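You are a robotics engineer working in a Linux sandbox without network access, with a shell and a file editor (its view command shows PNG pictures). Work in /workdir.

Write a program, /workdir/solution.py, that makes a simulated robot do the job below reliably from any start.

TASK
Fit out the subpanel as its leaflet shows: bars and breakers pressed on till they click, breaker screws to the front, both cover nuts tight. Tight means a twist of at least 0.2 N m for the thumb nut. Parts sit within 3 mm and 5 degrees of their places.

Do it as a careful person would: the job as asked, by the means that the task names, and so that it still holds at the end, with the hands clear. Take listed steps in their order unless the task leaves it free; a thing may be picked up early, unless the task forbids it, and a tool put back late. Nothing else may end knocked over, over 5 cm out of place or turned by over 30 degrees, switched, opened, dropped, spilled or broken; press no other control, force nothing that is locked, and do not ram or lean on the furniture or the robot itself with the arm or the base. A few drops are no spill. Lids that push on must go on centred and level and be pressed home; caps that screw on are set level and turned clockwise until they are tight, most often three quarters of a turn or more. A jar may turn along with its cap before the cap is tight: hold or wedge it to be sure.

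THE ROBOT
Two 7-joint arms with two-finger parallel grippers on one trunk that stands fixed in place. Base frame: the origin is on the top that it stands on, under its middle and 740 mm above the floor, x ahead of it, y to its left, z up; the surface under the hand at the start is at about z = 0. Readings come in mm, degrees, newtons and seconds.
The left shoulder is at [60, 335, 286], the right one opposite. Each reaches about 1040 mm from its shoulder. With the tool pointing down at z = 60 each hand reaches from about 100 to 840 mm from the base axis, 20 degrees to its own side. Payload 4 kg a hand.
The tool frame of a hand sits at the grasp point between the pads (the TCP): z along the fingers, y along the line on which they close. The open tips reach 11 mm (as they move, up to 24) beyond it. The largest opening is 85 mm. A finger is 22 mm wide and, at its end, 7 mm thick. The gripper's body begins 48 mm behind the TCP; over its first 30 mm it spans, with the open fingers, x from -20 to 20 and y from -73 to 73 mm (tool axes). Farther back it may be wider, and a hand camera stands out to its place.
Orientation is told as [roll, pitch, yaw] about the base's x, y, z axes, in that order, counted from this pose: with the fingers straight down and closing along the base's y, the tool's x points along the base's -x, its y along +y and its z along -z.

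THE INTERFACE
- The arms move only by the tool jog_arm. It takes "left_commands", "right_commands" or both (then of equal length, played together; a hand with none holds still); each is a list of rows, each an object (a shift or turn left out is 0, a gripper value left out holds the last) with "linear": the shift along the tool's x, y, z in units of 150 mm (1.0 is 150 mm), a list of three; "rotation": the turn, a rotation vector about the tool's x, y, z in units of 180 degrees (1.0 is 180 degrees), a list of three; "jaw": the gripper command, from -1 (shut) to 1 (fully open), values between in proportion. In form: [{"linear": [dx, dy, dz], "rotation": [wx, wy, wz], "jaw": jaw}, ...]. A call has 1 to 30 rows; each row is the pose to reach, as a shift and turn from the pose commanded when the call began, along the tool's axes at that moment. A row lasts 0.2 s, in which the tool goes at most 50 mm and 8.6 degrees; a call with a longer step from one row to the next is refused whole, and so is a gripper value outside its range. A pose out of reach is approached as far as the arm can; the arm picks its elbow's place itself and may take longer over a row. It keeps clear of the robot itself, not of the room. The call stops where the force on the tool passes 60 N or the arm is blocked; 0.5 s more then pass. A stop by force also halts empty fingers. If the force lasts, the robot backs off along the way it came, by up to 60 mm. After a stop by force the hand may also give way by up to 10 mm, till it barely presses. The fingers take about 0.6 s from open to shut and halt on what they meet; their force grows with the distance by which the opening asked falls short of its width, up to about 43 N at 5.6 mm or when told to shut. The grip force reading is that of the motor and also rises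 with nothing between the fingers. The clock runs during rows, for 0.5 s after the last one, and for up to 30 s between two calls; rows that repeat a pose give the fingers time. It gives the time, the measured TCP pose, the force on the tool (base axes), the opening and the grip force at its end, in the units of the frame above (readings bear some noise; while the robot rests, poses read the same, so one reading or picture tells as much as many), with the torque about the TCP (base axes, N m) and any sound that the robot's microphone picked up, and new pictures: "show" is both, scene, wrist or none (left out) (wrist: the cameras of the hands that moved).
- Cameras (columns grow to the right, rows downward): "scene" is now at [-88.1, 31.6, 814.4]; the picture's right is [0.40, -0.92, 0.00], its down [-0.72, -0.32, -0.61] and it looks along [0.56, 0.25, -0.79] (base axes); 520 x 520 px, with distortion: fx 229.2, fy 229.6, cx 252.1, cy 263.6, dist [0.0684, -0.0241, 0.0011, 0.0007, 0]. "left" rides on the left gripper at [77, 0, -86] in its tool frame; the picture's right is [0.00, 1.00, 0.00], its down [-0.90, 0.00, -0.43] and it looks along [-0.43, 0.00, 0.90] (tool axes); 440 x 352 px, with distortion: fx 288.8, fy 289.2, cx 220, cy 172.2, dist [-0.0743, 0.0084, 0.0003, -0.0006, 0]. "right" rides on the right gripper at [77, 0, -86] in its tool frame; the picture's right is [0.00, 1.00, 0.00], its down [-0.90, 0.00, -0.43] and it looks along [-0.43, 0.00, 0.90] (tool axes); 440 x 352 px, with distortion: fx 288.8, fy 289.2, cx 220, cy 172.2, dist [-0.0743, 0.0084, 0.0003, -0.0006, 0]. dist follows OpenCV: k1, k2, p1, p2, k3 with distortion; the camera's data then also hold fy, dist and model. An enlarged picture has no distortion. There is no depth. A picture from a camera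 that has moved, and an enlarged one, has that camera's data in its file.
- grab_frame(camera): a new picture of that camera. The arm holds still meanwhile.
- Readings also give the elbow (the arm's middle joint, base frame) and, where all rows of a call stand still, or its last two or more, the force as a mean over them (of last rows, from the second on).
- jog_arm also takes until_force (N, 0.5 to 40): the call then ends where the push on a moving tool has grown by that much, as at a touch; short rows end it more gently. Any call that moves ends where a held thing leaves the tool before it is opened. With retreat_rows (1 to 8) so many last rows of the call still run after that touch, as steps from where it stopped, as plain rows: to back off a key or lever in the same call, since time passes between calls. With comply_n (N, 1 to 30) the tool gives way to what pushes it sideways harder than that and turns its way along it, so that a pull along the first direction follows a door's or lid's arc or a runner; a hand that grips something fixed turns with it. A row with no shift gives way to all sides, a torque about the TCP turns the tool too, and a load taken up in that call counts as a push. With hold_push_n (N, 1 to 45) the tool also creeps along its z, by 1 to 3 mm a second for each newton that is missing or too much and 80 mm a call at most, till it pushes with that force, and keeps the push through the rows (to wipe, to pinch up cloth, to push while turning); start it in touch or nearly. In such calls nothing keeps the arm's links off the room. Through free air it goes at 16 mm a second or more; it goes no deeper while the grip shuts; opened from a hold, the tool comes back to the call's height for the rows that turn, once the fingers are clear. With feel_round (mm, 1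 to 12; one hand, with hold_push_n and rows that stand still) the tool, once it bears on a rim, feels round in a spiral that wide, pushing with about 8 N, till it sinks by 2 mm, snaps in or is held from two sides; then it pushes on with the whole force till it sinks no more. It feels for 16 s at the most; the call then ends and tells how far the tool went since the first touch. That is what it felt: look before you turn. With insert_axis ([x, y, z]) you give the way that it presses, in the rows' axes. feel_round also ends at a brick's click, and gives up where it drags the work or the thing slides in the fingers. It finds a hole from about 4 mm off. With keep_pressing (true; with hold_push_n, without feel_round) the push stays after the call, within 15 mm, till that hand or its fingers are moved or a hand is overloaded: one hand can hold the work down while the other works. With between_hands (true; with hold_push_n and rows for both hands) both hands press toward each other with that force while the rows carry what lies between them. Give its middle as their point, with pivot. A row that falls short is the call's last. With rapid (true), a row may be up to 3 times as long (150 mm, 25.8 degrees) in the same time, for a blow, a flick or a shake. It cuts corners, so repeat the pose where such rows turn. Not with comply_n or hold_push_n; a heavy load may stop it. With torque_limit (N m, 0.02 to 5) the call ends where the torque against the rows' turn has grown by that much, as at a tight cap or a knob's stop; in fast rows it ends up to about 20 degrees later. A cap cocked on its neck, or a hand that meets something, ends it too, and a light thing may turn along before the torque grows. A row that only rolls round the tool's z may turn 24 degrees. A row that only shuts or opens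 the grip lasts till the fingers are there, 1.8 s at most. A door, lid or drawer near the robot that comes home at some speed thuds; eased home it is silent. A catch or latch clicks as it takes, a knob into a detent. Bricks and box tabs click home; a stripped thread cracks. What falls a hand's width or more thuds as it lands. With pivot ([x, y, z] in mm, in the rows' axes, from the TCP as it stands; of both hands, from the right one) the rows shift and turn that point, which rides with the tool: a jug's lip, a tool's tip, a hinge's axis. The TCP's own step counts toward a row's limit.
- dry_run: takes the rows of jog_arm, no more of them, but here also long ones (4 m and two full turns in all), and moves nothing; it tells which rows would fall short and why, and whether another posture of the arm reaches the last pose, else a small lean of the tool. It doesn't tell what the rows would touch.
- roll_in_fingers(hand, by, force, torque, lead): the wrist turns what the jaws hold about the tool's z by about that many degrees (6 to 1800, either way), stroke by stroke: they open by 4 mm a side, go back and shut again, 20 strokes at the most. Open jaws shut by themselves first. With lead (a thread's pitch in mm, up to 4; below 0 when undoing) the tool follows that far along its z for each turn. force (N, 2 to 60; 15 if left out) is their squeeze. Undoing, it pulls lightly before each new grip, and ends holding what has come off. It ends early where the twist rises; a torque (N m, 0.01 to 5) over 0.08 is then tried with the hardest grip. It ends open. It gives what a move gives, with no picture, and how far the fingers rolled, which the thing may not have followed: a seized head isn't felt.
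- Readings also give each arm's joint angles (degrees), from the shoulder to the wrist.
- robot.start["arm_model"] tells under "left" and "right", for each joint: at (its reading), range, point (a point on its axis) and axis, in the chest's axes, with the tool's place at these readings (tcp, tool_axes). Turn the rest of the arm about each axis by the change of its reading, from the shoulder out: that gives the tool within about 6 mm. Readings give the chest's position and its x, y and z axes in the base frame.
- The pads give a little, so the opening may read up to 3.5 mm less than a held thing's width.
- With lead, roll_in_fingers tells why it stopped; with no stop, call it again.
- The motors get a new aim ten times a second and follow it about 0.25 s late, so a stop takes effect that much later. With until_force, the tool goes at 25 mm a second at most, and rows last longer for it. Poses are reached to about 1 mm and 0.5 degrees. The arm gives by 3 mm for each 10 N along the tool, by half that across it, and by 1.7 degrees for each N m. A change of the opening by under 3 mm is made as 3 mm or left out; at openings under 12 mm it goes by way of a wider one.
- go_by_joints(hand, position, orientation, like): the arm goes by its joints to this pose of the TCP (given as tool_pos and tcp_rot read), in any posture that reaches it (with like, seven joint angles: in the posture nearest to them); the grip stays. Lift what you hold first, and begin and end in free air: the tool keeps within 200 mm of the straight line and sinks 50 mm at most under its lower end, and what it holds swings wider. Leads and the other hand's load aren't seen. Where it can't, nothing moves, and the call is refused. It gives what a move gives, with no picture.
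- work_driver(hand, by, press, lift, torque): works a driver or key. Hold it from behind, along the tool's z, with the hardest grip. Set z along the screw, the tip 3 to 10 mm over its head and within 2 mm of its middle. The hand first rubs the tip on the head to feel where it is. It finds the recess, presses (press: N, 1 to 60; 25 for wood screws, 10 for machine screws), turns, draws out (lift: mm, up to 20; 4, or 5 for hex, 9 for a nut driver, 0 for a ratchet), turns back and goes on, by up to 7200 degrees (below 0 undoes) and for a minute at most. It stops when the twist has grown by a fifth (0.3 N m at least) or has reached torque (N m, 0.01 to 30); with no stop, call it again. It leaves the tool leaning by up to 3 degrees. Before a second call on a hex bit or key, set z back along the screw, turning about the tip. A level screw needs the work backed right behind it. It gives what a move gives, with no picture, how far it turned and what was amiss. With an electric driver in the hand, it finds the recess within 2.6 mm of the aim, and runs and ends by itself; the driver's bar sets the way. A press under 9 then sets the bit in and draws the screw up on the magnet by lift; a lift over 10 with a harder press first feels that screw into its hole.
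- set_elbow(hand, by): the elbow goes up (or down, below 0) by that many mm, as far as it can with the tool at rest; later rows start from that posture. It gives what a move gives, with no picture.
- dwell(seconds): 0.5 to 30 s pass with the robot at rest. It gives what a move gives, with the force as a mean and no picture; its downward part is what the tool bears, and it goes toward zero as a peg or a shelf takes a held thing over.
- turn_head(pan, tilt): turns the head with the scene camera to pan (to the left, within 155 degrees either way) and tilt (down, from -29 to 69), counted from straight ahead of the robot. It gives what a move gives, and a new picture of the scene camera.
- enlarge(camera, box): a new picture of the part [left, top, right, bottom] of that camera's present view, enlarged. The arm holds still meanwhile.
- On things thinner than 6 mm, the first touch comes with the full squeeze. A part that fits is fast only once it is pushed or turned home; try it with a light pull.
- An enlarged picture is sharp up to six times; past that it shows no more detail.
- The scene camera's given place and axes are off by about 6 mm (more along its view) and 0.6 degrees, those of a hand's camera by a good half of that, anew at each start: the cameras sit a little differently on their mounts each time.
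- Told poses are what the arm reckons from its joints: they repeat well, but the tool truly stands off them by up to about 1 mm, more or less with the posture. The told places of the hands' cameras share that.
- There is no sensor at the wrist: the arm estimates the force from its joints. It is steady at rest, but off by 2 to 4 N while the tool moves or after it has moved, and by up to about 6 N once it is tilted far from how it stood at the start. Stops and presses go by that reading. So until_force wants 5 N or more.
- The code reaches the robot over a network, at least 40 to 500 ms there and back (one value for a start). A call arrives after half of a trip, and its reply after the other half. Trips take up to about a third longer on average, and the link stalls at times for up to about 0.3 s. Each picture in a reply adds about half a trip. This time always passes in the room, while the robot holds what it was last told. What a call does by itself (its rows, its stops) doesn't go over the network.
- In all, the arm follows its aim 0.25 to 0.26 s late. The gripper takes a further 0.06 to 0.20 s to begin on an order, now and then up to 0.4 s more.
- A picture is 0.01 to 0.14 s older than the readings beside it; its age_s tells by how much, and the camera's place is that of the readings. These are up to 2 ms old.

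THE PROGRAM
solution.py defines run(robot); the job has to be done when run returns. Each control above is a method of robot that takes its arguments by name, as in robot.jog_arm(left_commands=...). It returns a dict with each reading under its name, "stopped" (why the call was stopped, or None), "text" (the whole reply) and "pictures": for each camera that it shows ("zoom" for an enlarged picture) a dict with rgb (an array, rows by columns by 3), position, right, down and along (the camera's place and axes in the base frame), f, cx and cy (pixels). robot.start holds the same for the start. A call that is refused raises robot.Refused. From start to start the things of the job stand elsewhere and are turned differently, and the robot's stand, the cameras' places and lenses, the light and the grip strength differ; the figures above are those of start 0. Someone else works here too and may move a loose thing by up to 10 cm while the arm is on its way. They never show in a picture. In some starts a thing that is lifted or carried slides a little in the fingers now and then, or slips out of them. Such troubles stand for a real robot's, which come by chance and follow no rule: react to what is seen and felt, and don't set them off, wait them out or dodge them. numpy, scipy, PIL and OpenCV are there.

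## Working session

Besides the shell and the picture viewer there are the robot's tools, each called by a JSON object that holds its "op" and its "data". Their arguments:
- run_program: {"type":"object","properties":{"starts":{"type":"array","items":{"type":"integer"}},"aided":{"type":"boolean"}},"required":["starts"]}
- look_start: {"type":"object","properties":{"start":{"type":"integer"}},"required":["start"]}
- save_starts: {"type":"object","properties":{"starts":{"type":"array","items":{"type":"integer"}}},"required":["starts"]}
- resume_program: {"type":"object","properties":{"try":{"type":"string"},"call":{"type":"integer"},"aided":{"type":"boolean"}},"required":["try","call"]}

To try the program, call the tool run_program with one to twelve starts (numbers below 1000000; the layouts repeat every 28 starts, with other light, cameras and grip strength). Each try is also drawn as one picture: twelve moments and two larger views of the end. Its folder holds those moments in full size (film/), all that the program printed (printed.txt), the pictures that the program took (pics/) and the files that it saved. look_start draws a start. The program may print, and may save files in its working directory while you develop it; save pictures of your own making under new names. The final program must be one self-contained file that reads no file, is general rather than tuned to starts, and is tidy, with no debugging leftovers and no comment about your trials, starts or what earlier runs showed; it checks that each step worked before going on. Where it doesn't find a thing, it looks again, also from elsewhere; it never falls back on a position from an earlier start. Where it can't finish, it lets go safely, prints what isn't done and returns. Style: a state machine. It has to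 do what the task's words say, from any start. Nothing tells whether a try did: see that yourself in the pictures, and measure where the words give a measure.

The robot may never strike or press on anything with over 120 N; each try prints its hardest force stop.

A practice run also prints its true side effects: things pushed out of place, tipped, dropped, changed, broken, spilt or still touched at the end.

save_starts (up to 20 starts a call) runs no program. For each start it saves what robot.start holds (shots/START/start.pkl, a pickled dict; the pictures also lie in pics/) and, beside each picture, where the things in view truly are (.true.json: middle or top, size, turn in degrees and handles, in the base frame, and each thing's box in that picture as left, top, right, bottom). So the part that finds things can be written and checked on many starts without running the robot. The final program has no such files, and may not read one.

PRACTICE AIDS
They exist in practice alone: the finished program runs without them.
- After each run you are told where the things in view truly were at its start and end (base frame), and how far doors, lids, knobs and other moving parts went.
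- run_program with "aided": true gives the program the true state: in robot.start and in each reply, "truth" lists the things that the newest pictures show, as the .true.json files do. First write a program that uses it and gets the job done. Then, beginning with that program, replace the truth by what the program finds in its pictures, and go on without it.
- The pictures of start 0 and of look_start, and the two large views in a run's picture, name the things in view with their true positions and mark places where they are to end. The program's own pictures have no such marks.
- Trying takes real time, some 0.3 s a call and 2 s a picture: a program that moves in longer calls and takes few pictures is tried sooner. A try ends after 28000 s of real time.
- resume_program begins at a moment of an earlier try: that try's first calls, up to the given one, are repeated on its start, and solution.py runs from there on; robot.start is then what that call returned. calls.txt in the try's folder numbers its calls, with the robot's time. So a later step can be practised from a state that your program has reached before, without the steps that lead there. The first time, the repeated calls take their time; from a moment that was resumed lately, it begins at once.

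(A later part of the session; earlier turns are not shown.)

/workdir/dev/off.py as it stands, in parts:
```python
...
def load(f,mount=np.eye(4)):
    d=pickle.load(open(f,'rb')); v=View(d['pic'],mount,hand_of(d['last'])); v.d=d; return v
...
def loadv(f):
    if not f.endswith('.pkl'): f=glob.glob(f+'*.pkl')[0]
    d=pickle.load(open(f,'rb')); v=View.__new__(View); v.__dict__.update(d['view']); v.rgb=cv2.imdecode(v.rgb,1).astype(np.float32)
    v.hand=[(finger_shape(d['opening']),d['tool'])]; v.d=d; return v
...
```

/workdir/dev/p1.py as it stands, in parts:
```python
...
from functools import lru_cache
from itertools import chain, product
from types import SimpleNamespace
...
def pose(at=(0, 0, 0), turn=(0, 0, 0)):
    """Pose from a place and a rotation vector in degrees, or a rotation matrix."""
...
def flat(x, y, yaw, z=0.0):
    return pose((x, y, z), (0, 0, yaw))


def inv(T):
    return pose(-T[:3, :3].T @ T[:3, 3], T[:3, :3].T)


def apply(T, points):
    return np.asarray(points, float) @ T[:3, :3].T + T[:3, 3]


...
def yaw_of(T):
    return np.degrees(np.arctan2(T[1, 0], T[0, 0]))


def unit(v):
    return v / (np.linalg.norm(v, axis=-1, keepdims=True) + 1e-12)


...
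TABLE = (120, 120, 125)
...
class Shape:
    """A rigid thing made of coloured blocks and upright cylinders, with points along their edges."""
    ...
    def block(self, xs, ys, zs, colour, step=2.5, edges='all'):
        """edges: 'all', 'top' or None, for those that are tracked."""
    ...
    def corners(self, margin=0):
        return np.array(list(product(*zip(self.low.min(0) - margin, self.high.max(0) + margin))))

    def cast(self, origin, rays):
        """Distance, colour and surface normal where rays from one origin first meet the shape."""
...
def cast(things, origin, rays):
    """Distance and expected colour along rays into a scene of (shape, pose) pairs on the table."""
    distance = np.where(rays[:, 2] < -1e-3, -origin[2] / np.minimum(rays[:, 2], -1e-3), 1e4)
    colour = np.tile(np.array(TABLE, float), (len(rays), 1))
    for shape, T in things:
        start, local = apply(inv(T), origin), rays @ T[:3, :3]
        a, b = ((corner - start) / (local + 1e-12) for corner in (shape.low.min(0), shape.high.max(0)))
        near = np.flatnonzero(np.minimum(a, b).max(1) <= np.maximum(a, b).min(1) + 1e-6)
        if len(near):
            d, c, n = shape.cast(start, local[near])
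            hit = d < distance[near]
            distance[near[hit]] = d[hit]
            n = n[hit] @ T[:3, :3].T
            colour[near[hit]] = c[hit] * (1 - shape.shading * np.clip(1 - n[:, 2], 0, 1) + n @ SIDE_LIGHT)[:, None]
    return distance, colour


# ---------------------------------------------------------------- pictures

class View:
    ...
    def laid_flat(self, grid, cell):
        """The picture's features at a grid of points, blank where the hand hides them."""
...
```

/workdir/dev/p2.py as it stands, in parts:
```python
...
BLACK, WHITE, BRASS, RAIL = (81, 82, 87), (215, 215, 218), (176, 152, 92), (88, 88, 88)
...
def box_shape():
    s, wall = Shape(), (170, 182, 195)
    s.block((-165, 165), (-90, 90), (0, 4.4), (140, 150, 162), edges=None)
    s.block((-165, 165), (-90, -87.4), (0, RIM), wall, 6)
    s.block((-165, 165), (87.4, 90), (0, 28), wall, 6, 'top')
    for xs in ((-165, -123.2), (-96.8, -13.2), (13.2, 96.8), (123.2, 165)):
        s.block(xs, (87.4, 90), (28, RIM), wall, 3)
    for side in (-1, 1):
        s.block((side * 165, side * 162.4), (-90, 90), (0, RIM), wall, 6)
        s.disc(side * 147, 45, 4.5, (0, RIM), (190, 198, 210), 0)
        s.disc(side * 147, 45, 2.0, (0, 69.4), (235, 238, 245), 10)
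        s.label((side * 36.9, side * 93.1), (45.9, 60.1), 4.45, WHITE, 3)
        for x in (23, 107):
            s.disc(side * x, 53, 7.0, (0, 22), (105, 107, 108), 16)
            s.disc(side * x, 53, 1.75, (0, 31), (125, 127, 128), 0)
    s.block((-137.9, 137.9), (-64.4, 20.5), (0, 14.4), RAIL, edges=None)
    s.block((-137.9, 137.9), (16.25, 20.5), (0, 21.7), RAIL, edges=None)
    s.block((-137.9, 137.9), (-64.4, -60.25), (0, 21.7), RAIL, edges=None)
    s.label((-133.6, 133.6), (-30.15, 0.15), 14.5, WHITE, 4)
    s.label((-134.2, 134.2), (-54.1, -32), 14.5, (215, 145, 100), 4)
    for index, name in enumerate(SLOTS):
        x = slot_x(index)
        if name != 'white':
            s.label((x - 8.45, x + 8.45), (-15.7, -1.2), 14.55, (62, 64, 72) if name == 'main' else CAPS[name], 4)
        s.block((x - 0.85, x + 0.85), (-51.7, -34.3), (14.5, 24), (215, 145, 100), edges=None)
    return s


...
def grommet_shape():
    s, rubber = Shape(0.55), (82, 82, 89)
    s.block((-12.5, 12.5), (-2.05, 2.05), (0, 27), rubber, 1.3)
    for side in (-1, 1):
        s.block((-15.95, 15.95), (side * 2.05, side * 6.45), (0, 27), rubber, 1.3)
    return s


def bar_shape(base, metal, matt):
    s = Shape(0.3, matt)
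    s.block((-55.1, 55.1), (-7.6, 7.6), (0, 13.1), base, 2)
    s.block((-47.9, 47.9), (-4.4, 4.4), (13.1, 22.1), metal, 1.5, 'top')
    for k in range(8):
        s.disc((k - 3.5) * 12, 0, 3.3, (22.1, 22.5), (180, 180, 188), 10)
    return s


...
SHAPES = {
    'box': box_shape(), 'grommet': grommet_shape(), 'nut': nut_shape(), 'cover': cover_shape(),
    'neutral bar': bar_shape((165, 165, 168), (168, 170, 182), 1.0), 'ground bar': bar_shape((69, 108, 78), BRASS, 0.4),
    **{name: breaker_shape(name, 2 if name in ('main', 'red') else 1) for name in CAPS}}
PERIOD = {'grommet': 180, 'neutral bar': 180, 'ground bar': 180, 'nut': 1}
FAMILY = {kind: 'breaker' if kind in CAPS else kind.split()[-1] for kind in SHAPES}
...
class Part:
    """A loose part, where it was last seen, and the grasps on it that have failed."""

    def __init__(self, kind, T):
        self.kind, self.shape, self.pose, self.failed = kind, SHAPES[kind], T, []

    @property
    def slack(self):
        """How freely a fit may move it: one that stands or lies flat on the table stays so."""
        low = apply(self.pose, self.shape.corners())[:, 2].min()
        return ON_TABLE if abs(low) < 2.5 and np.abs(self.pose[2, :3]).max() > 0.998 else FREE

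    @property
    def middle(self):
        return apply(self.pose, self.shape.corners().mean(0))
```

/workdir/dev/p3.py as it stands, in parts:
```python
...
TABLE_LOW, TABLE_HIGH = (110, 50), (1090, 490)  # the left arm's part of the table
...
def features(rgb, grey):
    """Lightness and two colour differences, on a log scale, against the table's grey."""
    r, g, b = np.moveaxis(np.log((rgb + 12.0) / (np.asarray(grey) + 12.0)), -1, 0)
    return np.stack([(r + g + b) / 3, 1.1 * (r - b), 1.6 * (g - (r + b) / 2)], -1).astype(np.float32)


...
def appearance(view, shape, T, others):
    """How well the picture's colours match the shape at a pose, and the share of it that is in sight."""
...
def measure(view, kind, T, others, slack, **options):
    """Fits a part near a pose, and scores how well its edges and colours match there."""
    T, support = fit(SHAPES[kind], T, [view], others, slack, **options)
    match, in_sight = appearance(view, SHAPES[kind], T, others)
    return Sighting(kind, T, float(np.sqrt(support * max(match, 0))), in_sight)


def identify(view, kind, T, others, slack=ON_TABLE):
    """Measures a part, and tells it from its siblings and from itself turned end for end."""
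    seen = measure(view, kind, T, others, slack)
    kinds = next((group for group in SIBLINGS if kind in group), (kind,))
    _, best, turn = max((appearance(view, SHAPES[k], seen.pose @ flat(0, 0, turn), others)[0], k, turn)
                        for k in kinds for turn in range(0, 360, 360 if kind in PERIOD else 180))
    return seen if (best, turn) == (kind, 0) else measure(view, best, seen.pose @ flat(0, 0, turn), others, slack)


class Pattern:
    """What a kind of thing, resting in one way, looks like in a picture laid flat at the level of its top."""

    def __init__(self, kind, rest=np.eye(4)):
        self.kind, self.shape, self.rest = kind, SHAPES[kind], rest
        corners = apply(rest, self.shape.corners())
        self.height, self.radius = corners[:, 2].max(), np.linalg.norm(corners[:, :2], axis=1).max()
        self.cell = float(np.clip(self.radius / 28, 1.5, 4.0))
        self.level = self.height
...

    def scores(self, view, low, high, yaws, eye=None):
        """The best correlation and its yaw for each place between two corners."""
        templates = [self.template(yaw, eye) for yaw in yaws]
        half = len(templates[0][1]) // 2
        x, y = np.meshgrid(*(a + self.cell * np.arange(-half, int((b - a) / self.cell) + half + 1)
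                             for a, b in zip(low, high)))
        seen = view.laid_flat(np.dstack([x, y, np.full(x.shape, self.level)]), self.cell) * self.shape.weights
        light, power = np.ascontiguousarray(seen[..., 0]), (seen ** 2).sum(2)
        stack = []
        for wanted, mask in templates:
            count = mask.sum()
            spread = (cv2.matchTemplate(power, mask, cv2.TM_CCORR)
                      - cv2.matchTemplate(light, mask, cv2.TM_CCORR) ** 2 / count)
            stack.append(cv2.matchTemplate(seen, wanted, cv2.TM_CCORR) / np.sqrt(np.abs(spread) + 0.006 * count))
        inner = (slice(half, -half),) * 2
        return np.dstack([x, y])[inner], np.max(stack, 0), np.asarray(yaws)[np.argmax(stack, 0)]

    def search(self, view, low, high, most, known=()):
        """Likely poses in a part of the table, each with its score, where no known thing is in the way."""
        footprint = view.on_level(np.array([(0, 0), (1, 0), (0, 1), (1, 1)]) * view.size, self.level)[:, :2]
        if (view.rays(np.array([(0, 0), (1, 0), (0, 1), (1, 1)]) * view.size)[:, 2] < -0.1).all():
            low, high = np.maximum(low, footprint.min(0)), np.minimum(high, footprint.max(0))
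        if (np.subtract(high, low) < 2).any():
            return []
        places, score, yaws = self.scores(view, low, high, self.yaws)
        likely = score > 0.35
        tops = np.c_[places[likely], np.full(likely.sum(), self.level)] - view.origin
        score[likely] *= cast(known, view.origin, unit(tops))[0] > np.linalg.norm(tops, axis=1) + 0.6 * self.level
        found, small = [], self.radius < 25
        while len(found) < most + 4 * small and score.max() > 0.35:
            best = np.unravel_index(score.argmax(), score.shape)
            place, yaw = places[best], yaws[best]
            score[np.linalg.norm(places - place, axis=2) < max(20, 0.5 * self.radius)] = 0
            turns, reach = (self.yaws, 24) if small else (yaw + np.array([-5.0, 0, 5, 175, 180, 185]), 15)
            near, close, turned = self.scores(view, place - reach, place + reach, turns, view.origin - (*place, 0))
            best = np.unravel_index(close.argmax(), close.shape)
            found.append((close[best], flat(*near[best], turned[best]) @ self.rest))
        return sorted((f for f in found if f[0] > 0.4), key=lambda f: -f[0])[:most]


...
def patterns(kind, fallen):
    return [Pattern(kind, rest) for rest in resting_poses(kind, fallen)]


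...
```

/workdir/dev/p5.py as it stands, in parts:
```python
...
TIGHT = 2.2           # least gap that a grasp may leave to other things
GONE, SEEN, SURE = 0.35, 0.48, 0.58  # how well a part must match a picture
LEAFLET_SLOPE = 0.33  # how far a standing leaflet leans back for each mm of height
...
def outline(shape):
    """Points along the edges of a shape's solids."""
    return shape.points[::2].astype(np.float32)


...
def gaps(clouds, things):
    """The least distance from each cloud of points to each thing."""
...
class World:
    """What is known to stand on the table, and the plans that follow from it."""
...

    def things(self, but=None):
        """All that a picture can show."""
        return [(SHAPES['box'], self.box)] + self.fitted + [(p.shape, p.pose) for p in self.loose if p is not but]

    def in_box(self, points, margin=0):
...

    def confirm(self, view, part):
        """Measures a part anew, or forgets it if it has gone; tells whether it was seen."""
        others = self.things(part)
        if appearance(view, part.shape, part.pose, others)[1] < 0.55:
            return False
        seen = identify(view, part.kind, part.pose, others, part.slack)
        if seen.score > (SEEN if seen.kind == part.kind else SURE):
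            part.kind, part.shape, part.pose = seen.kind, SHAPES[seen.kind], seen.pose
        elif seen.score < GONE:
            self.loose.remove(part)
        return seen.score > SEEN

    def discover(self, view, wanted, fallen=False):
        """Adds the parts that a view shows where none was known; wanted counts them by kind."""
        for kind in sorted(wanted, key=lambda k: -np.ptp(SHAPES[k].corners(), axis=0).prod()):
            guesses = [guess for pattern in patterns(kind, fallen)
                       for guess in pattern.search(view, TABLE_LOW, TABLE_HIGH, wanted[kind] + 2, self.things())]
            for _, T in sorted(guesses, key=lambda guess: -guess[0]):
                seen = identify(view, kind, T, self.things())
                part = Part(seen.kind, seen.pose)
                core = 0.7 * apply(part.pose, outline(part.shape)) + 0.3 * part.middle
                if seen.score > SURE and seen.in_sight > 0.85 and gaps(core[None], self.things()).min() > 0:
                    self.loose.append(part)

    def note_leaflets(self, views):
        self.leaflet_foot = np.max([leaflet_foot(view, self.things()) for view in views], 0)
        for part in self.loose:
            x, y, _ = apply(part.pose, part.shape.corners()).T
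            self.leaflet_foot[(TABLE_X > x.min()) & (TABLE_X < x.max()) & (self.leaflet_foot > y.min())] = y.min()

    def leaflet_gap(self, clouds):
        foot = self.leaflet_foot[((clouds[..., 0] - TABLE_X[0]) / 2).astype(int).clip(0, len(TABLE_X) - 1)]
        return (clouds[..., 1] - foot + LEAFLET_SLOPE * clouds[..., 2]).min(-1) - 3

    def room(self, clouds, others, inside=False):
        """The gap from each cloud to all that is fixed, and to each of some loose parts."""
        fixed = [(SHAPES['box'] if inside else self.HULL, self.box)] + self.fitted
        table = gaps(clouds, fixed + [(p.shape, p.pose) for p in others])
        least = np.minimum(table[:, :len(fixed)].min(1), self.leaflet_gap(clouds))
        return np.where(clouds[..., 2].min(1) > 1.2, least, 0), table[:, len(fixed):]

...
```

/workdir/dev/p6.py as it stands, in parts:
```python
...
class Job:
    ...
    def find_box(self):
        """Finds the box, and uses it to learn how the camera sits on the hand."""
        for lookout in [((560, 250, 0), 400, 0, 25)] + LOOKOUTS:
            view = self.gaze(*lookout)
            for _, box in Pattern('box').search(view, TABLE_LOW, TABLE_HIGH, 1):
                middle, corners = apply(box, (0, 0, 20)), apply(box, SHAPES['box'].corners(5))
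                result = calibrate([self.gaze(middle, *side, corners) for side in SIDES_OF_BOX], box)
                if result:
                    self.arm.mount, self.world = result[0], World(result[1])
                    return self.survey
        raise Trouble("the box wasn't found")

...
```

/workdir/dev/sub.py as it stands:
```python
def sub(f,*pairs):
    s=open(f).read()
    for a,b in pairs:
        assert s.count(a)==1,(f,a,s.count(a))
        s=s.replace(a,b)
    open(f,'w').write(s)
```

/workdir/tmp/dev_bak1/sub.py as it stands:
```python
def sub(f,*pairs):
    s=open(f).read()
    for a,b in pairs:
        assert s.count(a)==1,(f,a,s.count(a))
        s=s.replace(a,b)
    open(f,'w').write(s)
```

View /workdir/tmp/m.png

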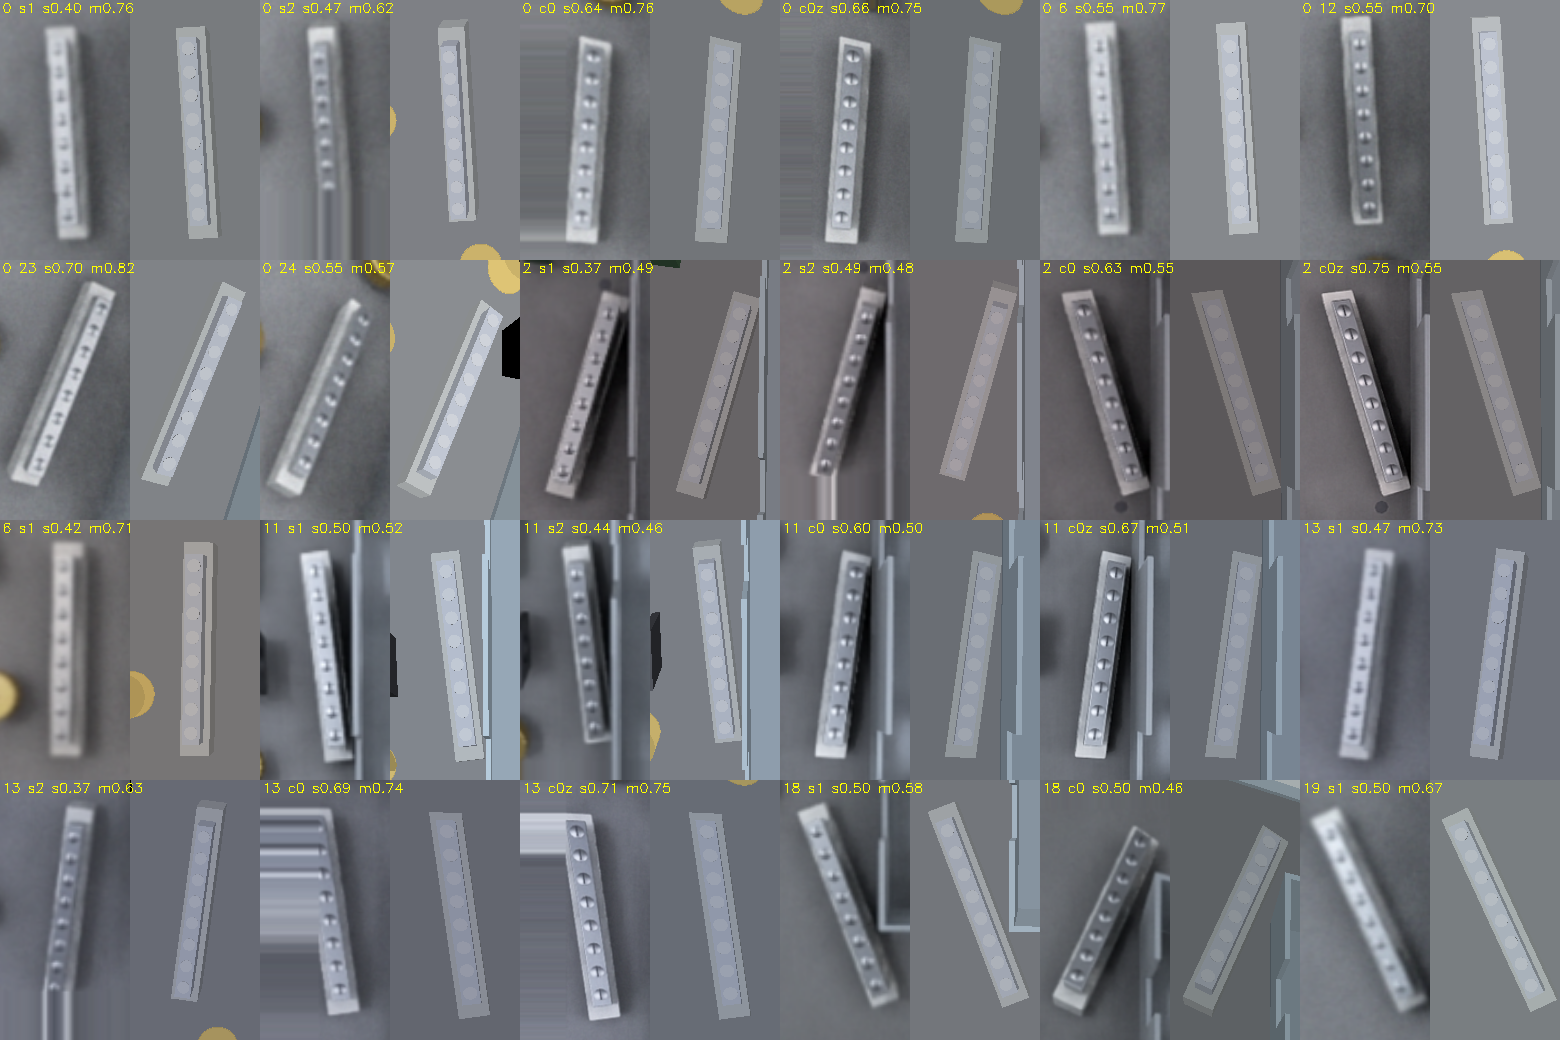

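```bash
cd /workdir/dev; python - <<'E'
from sub import sub
sub('p1.py',
('''    return distance, colour


# ---------------------------------------------------------------- pictures''','''    return distance, colour * daylight(things, origin + rays * distance[:, None])[:, None]


def daylight(things, points):
    """The share of the light that reaches points beside the things that stand on the table."""
    share = np.ones(len(points))
    for shape, T in things:
        if T[2, 3] < 3 and T[2, 2] > 0.99:
            local, low, high = apply(inv(T), points), shape.low.min(0), shape.high.max(0)
            gap = np.linalg.norm((local - local.clip(low, high))[:, :2], axis=1)
            height, half = np.maximum(shape.high[:, 2].mean() - local[:, 2], 1e-6), (high - low)[:2].mean() / 2
            share *= 1 - 0.5 * (gap > 0.01) * (1 - gap / np.hypot(gap, height)) * half / np.hypot(gap + 8, half)
    return share


# ---------------------------------------------------------------- pictures'''))
sub('p2.py',
("    s, wall = Shape(), (170, 182, 195)","    s, wall = Shape(0.5), (170, 182, 195)"),
("""    s.block((-55.1, 55.1), (-7.6, 7.6), (0, 13.1), base, 2)
""","""    s.block((-55.1, 55.1), (-7.6, 7.6), (0, 13.1), np.multiply(base, 0.8), 2)
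    for side in (-1, 1):
        s.block((side * 47.9, side * 55.1), (-7.6, 7.6), (13, 13.15), base, edges=None)
"""),
("bar_shape((165, 165, 168), (168, 170, 182), 1.0), 'ground bar': bar_shape((69, 108, 78), BRASS, 0.4)","bar_shape((190, 190, 193), (155, 157, 168), 1.0), 'ground bar': bar_shape((80, 128, 92), BRASS, 0.4)"),
("s = Shape(0.3, matt)","s = Shape(0.25, matt)"),
)
E
sed -i 's/shape.high\[:, 2\].mean()/high[2]/' p1.py; python t15.py s 0 2 6 11 13 18 19; python t16.py grommet
```

```text
cover        7 [0.89 0.92] [(0.88, 19, 's0', ''), (0.89, 0, 's0', ''), (0.89, 6, 's0', '')] []
nut          53 [0.74 0.8 ] [(0.73, 0, '24', ''), (0.73, 0, '8', ''), (0.73, 0, 'c0', '')] []
grommet      77 [0.64 0.79] [(0.13, 0, '24', 'WRONG grommet [3. 4.]'), (0.5, 0, 's2', ''), (0.54, 19, 's2', '')] [(0.13, 0, '24', 'WRONG grommet [3. 4.]')]
neutral bar  22 [0.58 0.64] [(0.57, 2, 's2', ''), (0.58, 2, 's1', ''), (0.58, 11, 's1', '')] []
ground bar   28 [0.76 0.81] [(0.69, 13, 's1', ''), (0.73, 13, 's2', ''), (0.75, 6, 'c3', '')] []
yellow       48 [0.72 0.81] [(0.66, 0, '10', ''), (0.7, 19, 's3', ''), (0.71, 0, '25', '')] []
blue         39 [0.68 0.79] [(0.63, 0, 's3', ''), (0.64, 19, 's3', ''), (0.66, 0, '20', '')] []
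red          11 [0.72 0.78] [(0.72, 0, '15', ''), (0.72, 6, 's3', ''), (0.75, 0, '9', '')] []
white        16 [0.76 0.82] [(0.72, 0, '16', ''), (0.75, 6, 's3', ''), (0.76, 18, 's3', '')] []
blank        13 [0.71 0.75] [(0.68, 0, '9', ''), (0.71, 13, 's3', ''), (0.71, 19, 's3', '')] []
main         7 [0.6  0.72] [(0.59, 0, '20', ''), (0.61, 0, '25', ''), (0.64, 6, 's3', '')] []
```

View /workdir/tmp/m.png

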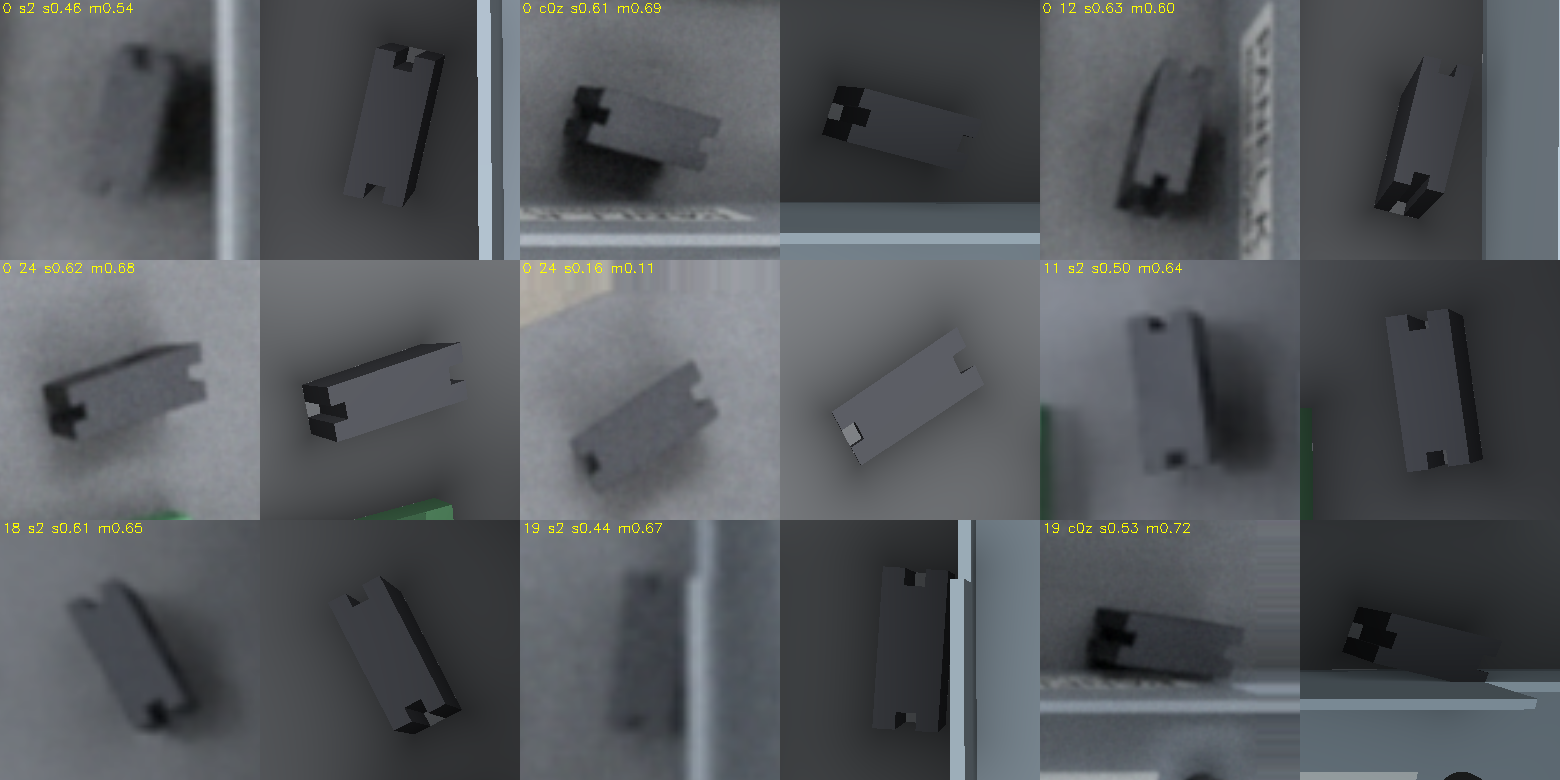

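```bash
cd /workdir/dev; python - <<'E'
from sub import sub
sub('p1.py',("share *= 1 - 0.5 * (gap > 0.01)","share *= 1 - 0.27 * (gap > 0.01)"))
sub('p2.py',("""    s.block((-12.5, 12.5), (-2.05, 2.05), (0, 27), rubber, 1.3)
""","""    s.block((-12.5, 12.5), (-2.05, 2.05), (0, 27), rubber, 1.3)
    s.block((-15.5, 15.5), (-2.05, 2.05), (0, 0.1), (45, 45, 48), edges=None)
"""))
E
python t15.py s 0 2 6 11 13 18 19
```

```text
cover        7 [0.91 0.93] [(0.9, 19, 's0', ''), (0.91, 0, 's0', ''), (0.91, 6, 's0', '')] []
nut          53 [0.75 0.8 ] [(0.73, 0, '24', ''), (0.73, 0, 'c2', ''), (0.74, 0, '24', '')] []
grommet      77 [0.69 0.81] [(0.47, 0, 's2', ''), (0.53, 0, '8', ''), (0.58, 0, '12', '')] []
neutral bar  22 [0.56 0.63] [(0.55, 2, 's1', ''), (0.55, 2, 's2', ''), (0.56, 11, 's1', '')] []
ground bar   28 [0.72 0.81] [(0.67, 13, 's1', ''), (0.71, 13, 's2', ''), (0.71, 18, 's2', '')] []
yellow       48 [0.77 0.85] [(0.72, 0, '10', ''), (0.76, 0, '8', ''), (0.76, 0, 's3', '')] []
blue         39 [0.77 0.86] [(0.72, 0, '20', ''), (0.73, 19, 's3', ''), (0.74, 19, 's3', '')] []
red          11 [0.77 0.81] [(0.76, 6, 's3', ''), (0.77, 0, '9', ''), (0.79, 11, 's3', '')] []
white        16 [0.78 0.84] [(0.77, 0, '16', ''), (0.77, 6, 's3', ''), (0.79, 18, 's3', '')] []
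blank        13 [0.73 0.84] [(0.65, 0, '10', ''), (0.72, 0, '9', ''), (0.76, 19, 's3', '')] []
main         7 [0.72 0.8 ] [(0.7, 0, '20', ''), (0.73, 0, '25', ''), (0.75, 6, 's3', '')] []
```

```bash
cd /workdir/dev; python - <<'E'
from sub import sub
sub('p2.py',
('''    """A loose part, where it was last seen, and the grasps on it that have failed."""

    def __init__(self, kind, T):
        self.kind, self.shape, self.pose, self.failed = kind, SHAPES[kind], T, []
''','''    """A loose part, where and how well it was last seen, and the grasps on it that have failed."""

    def __init__(self, kind, T, score=1.0):
        self.kind, self.pose, self.score, self.failed = kind, T, score, []

    @property
    def shape(self):
        return SHAPES[self.kind]
'''))
sub('p3.py',
('''    """Measures a part, and tells it from its siblings and from itself turned end for end."""
''','''    """Measures a part, and tells it from its siblings and from itself turned end for end or shifted by a screw."""
'''),
('''    _, best, turn = max((appearance(view, SHAPES[k], seen.pose @ flat(0, 0, turn), others)[0], k, turn)
                        for k in kinds for turn in range(0, 360, 360 if kind in PERIOD else 180))
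    return seen if (best, turn) == (kind, 0) else measure(view, best, seen.pose @ flat(0, 0, turn), others, slack)
''','''    changes = [(0, 0, 0)] + {'bar': [(12, 0, 0), (-12, 0, 0)], 'nut': [], 'grommet': []}.get(FAMILY[kind], [(0, 0, 180)])
    _, best, change = max((appearance(view, SHAPES[k], seen.pose @ flat(*change), others)[0], k, change)
                          for k in kinds for change in changes)
    return seen if best == kind and not any(change) else measure(view, best, seen.pose @ flat(*change), others, slack)
'''))
s=open('p5.py').read()
a=s.index('    def confirm(self'); b=s.index('    def note_leaflets')
s=s[:a]+'''    def confirm(self, view, part):
        """Measures a part anew, or forgets it if it has gone; tells whether it was seen."""
        others = self.things(part)
        in_sight = appearance(view, part.shape, part.pose, others)[1]
        if in_sight < 0.55:
            return False
        seen = identify(view, part.kind, part.pose, others, part.slack)
        found = seen.score > (SEEN if seen.kind == part.kind and in_sight > 0.75 else FIRM)
        if found:
            part.kind, part.pose = seen.kind, seen.pose
        if found or in_sight > 0.75:
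            part.score = seen.score
        if part.score < GONE:
            self.loose.remove(part)
        return found

    def rivals(self, part):
        """The known parts that stand where this one would, or None if something fixed does."""
        core = 0.7 * apply(part.pose, outline(part.shape)) + 0.3 * part.middle
        clash = gaps(core[None], self.things())[0] <= 0
        return None if clash[:1 + len(self.fitted)].any() else list(compress(self.loose, clash[1 + len(self.fitted):]))

    def discover(self, view, kind, needed, fallen):
        """Looks for the parts of a kind that aren't firmly known; of two in one place the better seen stays."""
        firm = [p for p in self.loose if p.score > FIRM]
        lacking = needed - sum(p.kind == kind for p in firm)
        known = [(SHAPES['box'] if fallen else self.HULL, self.box)] + self.fitted + [(p.shape, p.pose) for p in firm]
        guesses = [guess for pattern in patterns(kind, fallen) if lacking > 0
                   for guess in pattern.search(view, TABLE_LOW, TABLE_HIGH, lacking + 2, known)]
        for _, T in sorted(guesses, key=lambda guess: -guess[0]):
            seen = identify(view, kind, T, self.things(*self.rivals(Part(kind, T)) or ()))
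            part = Part(seen.kind, seen.pose, seen.score)
            rivals = self.rivals(part)
            if seen.score > SURE and seen.in_sight > 0.85 and rivals is not None and all(p.score < seen.score for p in rivals):
                self.loose = [p for p in self.loose if p not in rivals] + [part]
                for rival in (p for p in rivals if p.kind == part.kind):
                    rival.pose, rival.score, self.loose[-1] = part.pose, part.score, rival

    def take_in(self, view, needed, fallen=False):
        """Brings what is known up to date with a view; needed counts the loose parts by kind. Returns those seen."""
        seen = [part for part in list(self.loose) if self.confirm(view, part)]
        for kind in sorted(needed, key=lambda k: -np.ptp(SHAPES[k].corners(), axis=0).prod()):
            before = {part: part.score for part in self.loose}
            self.discover(view, kind, needed[kind], fallen)
            seen += [part for part in self.loose if part.score != before.get(part)]
        ranked = sorted(self.loose, key=lambda p: -p.score)
        self.loose = [p for k, p in enumerate(ranked) if sum(q.kind == p.kind for q in ranked[:k]) < needed[p.kind]]
        return [part for part in self.loose if part in seen]

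'''+s[b:]
open('p5.py','w').write(s)
sub('p5.py',
("GONE, SEEN, SURE = 0.35, 0.48, 0.58  # how well a part must match a picture","GONE, SEEN, SURE, FIRM = 0.33, 0.46, 0.56, 0.68  # how well a part matches a picture"),
("""    def things(self, but=None):""","""    def things(self, *but):"""),
("for p in self.loose if p is not but]","for p in self.loose if p not in but]"))
sub('p1.py',("import chain, product","import chain, compress, product"))
E
(python t15.py d 0 2 > ../tmp/a.txt &  python t15.py d 6 11 13 18 19 > ../tmp/b.txt; wait); cat ../tmp/a.txt ../tmp/b.txt
```

```text
visible 152 missed 12 [(0, 's0', 'nut', (462, 406)), (0, 's1', 'grommet', (610, 326)), (0, 's2', 'grommet', (610, 326)), (0, 'c0', 'grommet', (610, 326)), (0, 6, 'grommet', (610, 326)), (0, 8, 'grommet', (610, 326)), (0, 9, 'grommet', (610, 326)), (0, 12, 'grommet', (610, 326)), (0, 25, 'main', (736, 127)), (2, 's1', 'neutral bar', (488, 328)), (2, 's2', 'grommet', (774, 348)), (2, 's2', 'neutral bar', (488, 328))] 
false 8 [(0, 's0', 'nut', (197, 274), 0.59), (0, 's2', 'neutral bar', (479, 356), 0.6), (0, 9, 'grommet', (607, 322), 0.57), (0, 11, 'grommet', (427, 367), 0.57), (2, 's0', 'nut', (190, 346), 0.67), (2, 's1', 'ground bar', (594, 353), 0.67), (2, 's2', 'grommet', (458, 323), 0.57), (2, 'c2', 'ground bar', (583, 354), 0.58)]
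visible 169 missed 7 [(11, 's0', 'nut', (464, 421)), (11, 's1', 'neutral bar', (497, 320)), (11, 's2', 'grommet', (644, 334)), (11, 's2', 'neutral bar', (497, 320)), (19, 's1', 'neutral bar', (435, 343)), (19, 's2', 'grommet', (633, 314)), (19, 'c0', 'grommet', (633, 314))] 
false 11 [(11, 's0', 'nut', (226, 345), 0.67), (11, 's0', 'grommet', (370, 266), 0.6), (11, 's1', 'neutral bar', (497, 324), 0.57), (11, 'c1', 'white', (779, 160), 0.57), (11, 'c3', 'grommet', (734, 372), 0.58), (13, 's0', 'nut', (197, 343), 0.67), (13, 'c1', 'blank', (771, 145), 0.8), (18, 's0', 'nut', (165, 336), 0.6), (19, 's1', 'neutral bar', (440, 344), 0.61), (19, 'c1', 'blank', (774, 144), 0.73), (19, 'c2', 'ground bar', (583, 364), 0.69)]
```

```bash
cd /workdir/dev; python - <<'E'
from sub import sub
sub('p3.py',
('''    def scores(self, view, low, high, yaws, eye=None):
        """The best correlation and its yaw for each place between two corners."""
''','''    def scores(self, view, low, high, yaws, eye=None, known=None):
        """The best correlation and its yaw for each place between two corners, with known things taken out."""
'''),
('''        seen = view.laid_flat(np.dstack([x, y, np.full(x.shape, self.level)]), self.cell) * self.shape.weights
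''','''        grid = np.dstack([x, y, np.full(x.shape, self.level)])
        seen = view.laid_flat(grid, self.cell)
        if known:
            distance, colour = cast(known, view.origin, unit(grid - view.origin).reshape(-1, 3))
            hidden = distance.reshape(x.shape) < np.linalg.norm(grid - view.origin, axis=2) + 2
            seen -= np.nan_to_num(features(colour, TABLE)).reshape(seen.shape)
            seen[cv2.dilate(hidden.astype(np.uint8), np.ones((3, 3), np.uint8)) > 0] = 0
        seen *= self.shape.weights
'''),
("turns, view.origin - (*place, 0))","turns, view.origin - (*place, 0), known)"))
E
(python t15.py d 0 2 > ../tmp/a.txt &  python t15.py d 6 11 13 18 19 > ../tmp/b.txt; wait); cat ../tmp/a.txt ../tmp/b.txt; python - <<'E'
import pickle
ref=pickle.load(open('../tmp/ref.pkl','rb'))
for s in (13,19,11): print(s,[(k,T[:2,3].round()) for k,T in ref[s][1] if abs(T[0,3]-775)<70 and T[1,3]<220])
E
```

```text
visible 152 missed 12 [(0, 's1', 'grommet', (610, 326)), (0, 's2', 'grommet', (610, 326)), (0, 'c0', 'grommet', (610, 326)), (0, 6, 'grommet', (610, 326)), (0, 8, 'grommet', (610, 326)), (0, 9, 'grommet', (610, 326)), (0, 12, 'grommet', (610, 326)), (0, 24, 'grommet', (610, 326)), (0, 25, 'main', (736, 127)), (2, 's1', 'neutral bar', (488, 328)), (2, 's2', 'grommet', (774, 348)), (2, 's2', 'neutral bar', (488, 328))] 
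false 7 [(0, 's2', 'neutral bar', (479, 356), 0.6), (0, 9, 'grommet', (607, 322), 0.57), (0, 11, 'grommet', (427, 367), 0.57), (2, 's0', 'grommet', (370, 251), 0.61), (2, 's1', 'ground bar', (594, 353), 0.67), (2, 's2', 'grommet', (458, 323), 0.63), (2, 'c2', 'ground bar', (583, 354), 0.58)]
visible 169 missed 6 [(11, 's1', 'neutral bar', (497, 320)), (11, 's2', 'grommet', (644, 334)), (11, 's2', 'neutral bar', (497, 320)), (13, 's2', 'grommet', (603, 356)), (19, 's2', 'grommet', (633, 314)), (19, 'c0', 'grommet', (633, 314))] 
false 10 [(11, 's0', 'grommet', (369, 274), 0.61), (11, 's1', 'neutral bar', (497, 324), 0.57), (11, 'c1', 'white', (779, 160), 0.57), (11, 'c3', 'grommet', (734, 372), 0.58), (13, 's3', 'grommet', (1009, 218), 0.57), (13, 'c1', 'blank', (771, 145), 0.8), (18, 'c1', 'grommet', (793, 222), 0.58), (19, 'c1', 'blank', (774, 144), 0.73), (19, 'c1', 'grommet', (794, 260), 0.58), (19, 'c2', 'ground bar', (583, 364), 0.69)]
13 [('main', array([782., 144.])), ('yellow', array([838., 145.]))]
19 [('main', array([783., 144.]))]
11 [('main', array([768., 163.])), ('yellow', array([837., 168.]))]
```

```bash
cd /workdir/dev; cat > t17.py <<'E'
from off import *
cal=pickle.load(open('../tmp/cal.pkl','rb')); ref=pickle.load(open('../tmp/ref.pkl','rb'))
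def V(s,n): return loadv(f'../runs/018_start0/v{n:03d}') if isinstance(n,int) else load(f'../runs/007_start{s}/{n}.pkl',cal[s][0])
for s,n,c in [(0,24,(610,326)),(0,12,(610,326)),(0,6,(610,326)),(0,'c0',(610,326)),(19,'c0',(633,314))]:
    v=V(s,n); c=np.array(c,float); w=World(cal[s][1]); w.loose=[Part(k,T) for k,T in ref[s][1] if np.hypot(*(T[:2,3]-c))>10]; R=[T for k,T in ref[s][1] if np.hypot(*(T[:2,3]-c))<10][0]
    P=patterns('grommet',False)[0]; known=[(w.HULL,w.box)]+w.things()[1:]; print(s,n,'eye',v.origin,'yaw',yaw_of(R))
    pl,sc,y=P.scores(v,c-30,c+30,P.yaws); b=np.unravel_index(sc.argmax(),sc.shape); print(' stage1',sc[b],pl[b]-c,y[b],'at truth',sc[18:23,18:23].max())
    for kn in (None,known,w.things()):
        pl,sc,y=P.scores(v,c-24,c+24,P.yaws,v.origin-(*c,0),kn); b=np.unravel_index(sc.argmax(),sc.shape); print(' stage2',sc[b],pl[b]-c,y[b],'at truth',sc[14:19,14:19].max())
    for s_,T in P.search(v,TABLE_LOW,TABLE_HIGH,3,known): r=identify(v,'grommet',T,w.things()); print('  ',round(s_,2),T[:2,3],yaw_of(T).round(),r.pose[:2,3],yaw_of(r.pose).round(),round(r.score,2),round(r.in_sight,2))
ims=[V(13,'c1').rgb,V(19,'c1').rgb,V(2,'s2').rgb]
cv2.imwrite('../tmp/m.png',np.hstack(ims)[...,::-1].astype(np.uint8))
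E
python t17.py
```

```text
0 24 eye [595.62 442.18 255.72] yaw -14.000000000000009
 stage1 0.6786941 [-1.5 10.5] 165.0 at truth 0.37399003
 stage2 0.77068555 [-1.5 -1.5] 165.0 at truth 0.77068555
 stage2 0.72143996 [ -6. -24.] 0.0 at truth 0.6369553
 stage2 0.78951985 [-1.5 -1.5] 165.0 at truth 0.78951985
   0.72 [603.64 302.  ] 0.0 [603.01 304.35] 0.0 0.61 0.77
   0.72 [602.14 302.  ] 0.0 [603.01 304.35] 0.0 0.61 0.77
   0.68 [617.14 315.5 ] 90.0 [619.09 313.26] 93.0 0.54 0.88
0 12 eye [531.8  379.87 253.51] yaw -14.000000000000009
 stage1 0.45340633 [-13.5  -6. ] 135.0 at truth 0.27433276
 stage2 0.61117077 [  6. -21.] 150.0 at truth 0.5578317
 stage2 0.6295923 [  7.5 -22.5] 150.0 at truth 0.5957601
 stage2 0.59897655 [  6. -21.] 150.0 at truth 0.5962846
   0.6 [616.38 303.22] 150.0 [616.88 302.  ] 150.0 0.4 0.56
   0.55 [680.88 330.22] 90.0 [682.6  329.89] 81.0 0.15 0.38
   0.54 [617.88 435.22] 45.0 [618.93 435.43] 40.0 0.38 0.97
0 6 eye [482.39 315.08 343.32] yaw -14.000000000000009
 stage1 0.49071997 [-15.   -7.5] 135.0 at truth 0.19850028
 stage2 0.728849 [ 10.5 -13.5] 0.0 at truth 0.7083899
 stage2 0.72385985 [ 10.5 -12. ] 0.0 at truth 0.7223396
 stage2 0.7238532 [ 10.5 -12. ] 0.0 at truth 0.7225275
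   0.71 [618.58 312.5 ] 0.0 [618.4 309.8] 3.0 0.35 0.94
   0.58 [618.58 434.  ] 45.0 [617.2  433.36] 44.0 0.38 0.99
   0.52 [395.08  74.  ] 105.0 [395.    75.95] 109.0 0.21 0.91
0 c0 eye [523.46 340.81 283.76] yaw -14.000000000000009
 stage1 0.5417882 [-12.   -7.5] 135.0 at truth 0.23921688
 stage2 0.7020663 [ 12.  -13.5] 0.0 at truth 0.6427406
 stage2 0.68315023 [ 12.  -16.5] 165.0 at truth 0.6611391
 stage2 0.68478036 [ 12.  -16.5] 165.0 at truth 0.6613917
   0.66 [620.73 308.  ] 165.0 [621.92 306.92] 163.0 0.55 0.8
   0.48 [368.73 284.  ] 90.0 [368.73 284.  ] 90.0 0.0 0.17
   0.48 [704.73 341.  ] 90.0 [703.25 339.04] 93.0 0.0 0.61
19 c0 eye [522.98 339.43 283.49] yaw -6.999999999999985
 stage1 0.54706866 [-21.  -25.5] 0.0 at truth 0.33370414
 stage2 0.8206251 [ 0.  -1.5] 0.0 at truth 0.8206251
 stage2 0.8075346 [ 0.  -4.5] 165.0 at truth 0.7935143
 stage2 0.8560332 [ 0.  -4.5] 165.0 at truth 0.8423493
   0.8 [632.01 309.5 ] 165.0 [632.77 308.58] 156.0 0.66 0.86
   0.71 [405.51  63.5 ] 0.0 [406.61  63.17] 0.0 0.47 1.0
   0.58 [612.51  75.5 ] 105.0 [612.31  75.33] 103.0 0.25 0.65
```

View /workdir/tmp/m.png

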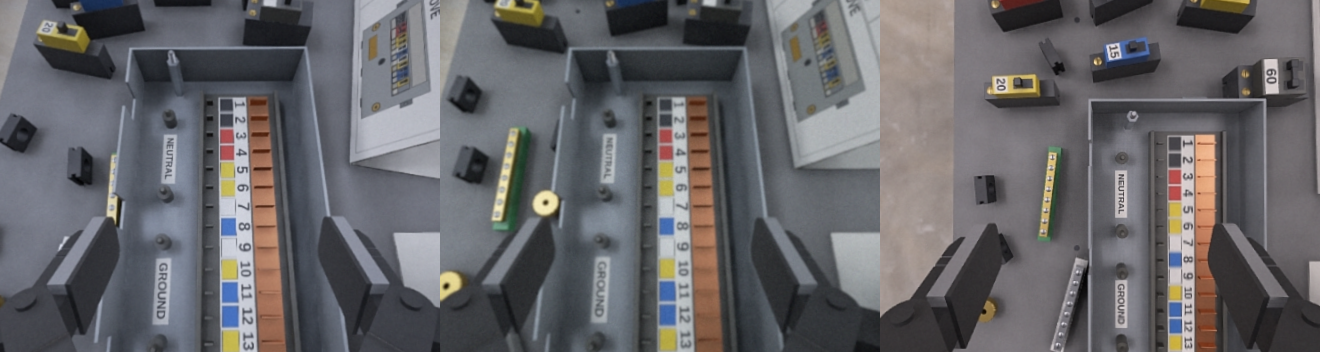

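```bash
cd /workdir/dev; python - <<'E'
from sub import sub
sub('p3.py',
('''    def search(self, view, low, high, most, known=()):
        """Likely poses in a part of the table, each with its score, where no known thing is in the way."""
''','''    def search(self, view, most, known=(), possible=bool):
        """Likely poses on the table, each with its score, where no known thing is in the way."""
        low, high = TABLE_LOW, TABLE_HIGH
'''),
('''        found, small = [], self.radius < 25
        while len(found) < most + 4 * small and score.max() > 0.35:
            best = np.unravel_index(score.argmax(), score.shape)
            place, yaw = places[best], yaws[best]
            score[np.linalg.norm(places - place, axis=2) < max(20, 0.5 * self.radius)] = 0
''','''        found, small = [], self.radius < 25
        for _, place, yaw in islice(peaks(places, score, yaws, max(20, 0.5 * self.radius)), most + 6 * small):
'''),
('''            near, close, turned = self.scores(view, place - reach, place + reach, turns, view.origin - (*place, 0), known)
            best = np.unravel_index(close.argmax(), close.shape)
            found.append((close[best], flat(*near[best], turned[best]) @ self.rest))
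        return sorted((f for f in found if f[0] > 0.4), key=lambda f: -f[0])[:most]
''','''            near = peaks(*self.scores(view, place - reach, place + reach, turns, view.origin - (*place, 0), known), 4)
            guesses = ((close, flat(*at, turn) @ self.rest) for close, at, turn in islice(near, 12) if close > 0.4)
            found += islice((guess for guess in guesses if possible(guess)), 2)
        return sorted(found, key=lambda guess: -guess[0])[:2 * most]
'''),
('''class Pattern:''','''def peaks(places, score, yaws, apart):
    """The peaks of a map of scores, the highest first: score, place and yaw."""
    while score.max() > 0.35:
        best = np.unravel_index(score.argmax(), score.shape)
        yield score[best], places[best], yaws[best]
        score[np.linalg.norm(places - places[best], axis=2) < apart] = 0


class Pattern:'''))
sub('p1.py',("compress, product","compress, islice, product"))
sub('p6.py',("search(view, TABLE_LOW, TABLE_HIGH, 1)","search(view, 1)[:1]"))
s=open('p5.py').read()
a=s.index('    def rivals(self'); b=s.index('    def take_in')
s=s[:a]+'''    def possible(self, kind, T):
        """Whether the fixed things leave room for a part at a pose."""
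        part = Part(kind, T)
        fixed = [(SHAPES['box'] if self.in_box(part.middle, -9) else self.HULL, self.box)] + self.fitted
        return gaps(part.core(0.85), fixed).min() > 0

    def rivals(self, part):
        """The known loose parts that stand where this one would."""
        return list(compress(self.loose, gaps(part.core(0.7), [(p.shape, p.pose) for p in self.loose])[0] <= 0))

    def discover(self, view, kind, needed, fallen):
        """Looks for the parts of a kind that aren't firmly known; of two in one place the better seen stays."""
        firm = [p for p in self.loose if p.score > FIRM]
        lacking = needed - sum(p.kind == kind for p in firm)
        known = self.things(*(p for p in self.loose if p not in firm))
        guesses = [guess for pattern in patterns(kind, fallen) if lacking > 0
                   for guess in pattern.search(view, lacking + 2, known, lambda guess: self.possible(kind, guess[1]))]
        for _, T in sorted(guesses, key=lambda guess: -guess[0]):
            rivals = self.rivals(Part(kind, T))
            if any(p.score > FIRM + 0.07 for p in rivals):
                continue
            seen = identify(view, kind, T, self.things(*rivals))
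            part = Part(seen.kind, seen.pose, seen.score)
            rivals = self.rivals(part)
            better = seen.score > max([SURE] + [p.score for p in rivals])
            if better and seen.in_sight > 0.85 and self.possible(part.kind, part.pose):
                self.loose = [p for p in self.loose if p not in rivals] + [part]
                for rival in (p for p in rivals if p.kind == part.kind):
                    rival.pose, rival.score, self.loose[-1] = part.pose, part.score, rival

'''+s[b:]
open('p5.py','w').write(s)
sub('p2.py',('''        return apply(self.pose, self.shape.corners().mean(0))
''','''        return apply(self.pose, self.shape.corners().mean(0))

    def core(self, size):
        """A cloud of points along its edges, shrunk toward its middle."""
        return (self.middle + size * (apply(self.pose, self.shape.points[::2]) - self.middle))[None]
'''))
E
(time python t15.py d 0 2 > ../tmp/a.txt &  python t15.py d 6 11 13 18 19 > ../tmp/b.txt; wait); cat ../tmp/a.txt ../tmp/b.txt
```

```text
visible 152 missed 13 [(0, 's2', 'grommet', (610, 326)), (0, 'c0', 'grommet', (610, 326)), (0, 'c3', 'grommet', (610, 439)), (0, 6, 'grommet', (610, 326)), (0, 8, 'grommet', (610, 326)), (0, 12, 'grommet', (610, 326)), (0, 13, 'grommet', (665, 412)), (0, 24, 'grommet', (665, 412)), (0, 25, 'main', (736, 127)), (2, 's1', 'neutral bar', (488, 328)), (2, 's2', 'grommet', (774, 348)), (2, 's2', 'neutral bar', (488, 328)), (2, 'c3', 'grommet', (621, 425))] 
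false 9 [(0, 's1', 'ground bar', (597, 374), 0.68), (0, 's2', 'neutral bar', (479, 356), 0.6), (0, 6, 'grommet', (609, 328), 0.58), (0, 8, 'grommet', (598, 312), 0.58), (0, 14, 'grommet', (902, 413), 0.58), (2, 's1', 'ground bar', (594, 353), 0.67), (2, 's2', 'grommet', (458, 323), 0.63), (2, 'c0', 'grommet', (529, 331), 0.62), (2, 'c2', 'ground bar', (583, 354), 0.58)]
visible 169 missed 15 [(6, 's1', 'grommet', (612, 408)), (6, 's2', 'blank', (742, 141)), (6, 'c3', 'grommet', (612, 408)), (11, 's1', 'neutral bar', (497, 320)), (11, 's2', 'neutral bar', (497, 320)), (11, 's2', 'yellow', (729, 299)), (11, 's3', 'yellow', (729, 299)), (11, 'c0', 'grommet', (644, 334)), (11, 'c3', 'grommet', (494, 361)), (11, 'c3', 'grommet', (513, 419)), (13, 's1', 'grommet', (603, 356)), (13, 'c0', 'grommet', (603, 356)), (18, 's2', 'grommet', (671, 349)), (19, 's2', 'grommet', (633, 314)), (19, 'c3', 'grommet', (603, 406))] 
false 13 [(6, 'c1', 'ground bar', (606, 355), 0.68), (11, 's1', 'grommet', (539, 313), 0.64), (11, 's1', 'neutral bar', (497, 324), 0.57), (11, 'c0', 'grommet', (496, 335), 0.57), (11, 'c1', 'white', (779, 160), 0.57), (11, 'c3', 'grommet', (734, 372), 0.58), (13, 's3', 'grommet', (1009, 218), 0.57), (13, 'c1', 'blank', (771, 145), 0.8), (18, 'c1', 'nut', (777, 315), 0.59), (18, 'c1', 'grommet', (793, 222), 0.58), (19, 'c1', 'blank', (774, 144), 0.73), (19, 'c1', 'grommet', (794, 260), 0.58), (19, 'c2', 'ground bar', (583, 364), 0.69)]
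real	4m22.283s
user	4m17.557s
sys	0m2.829s
```

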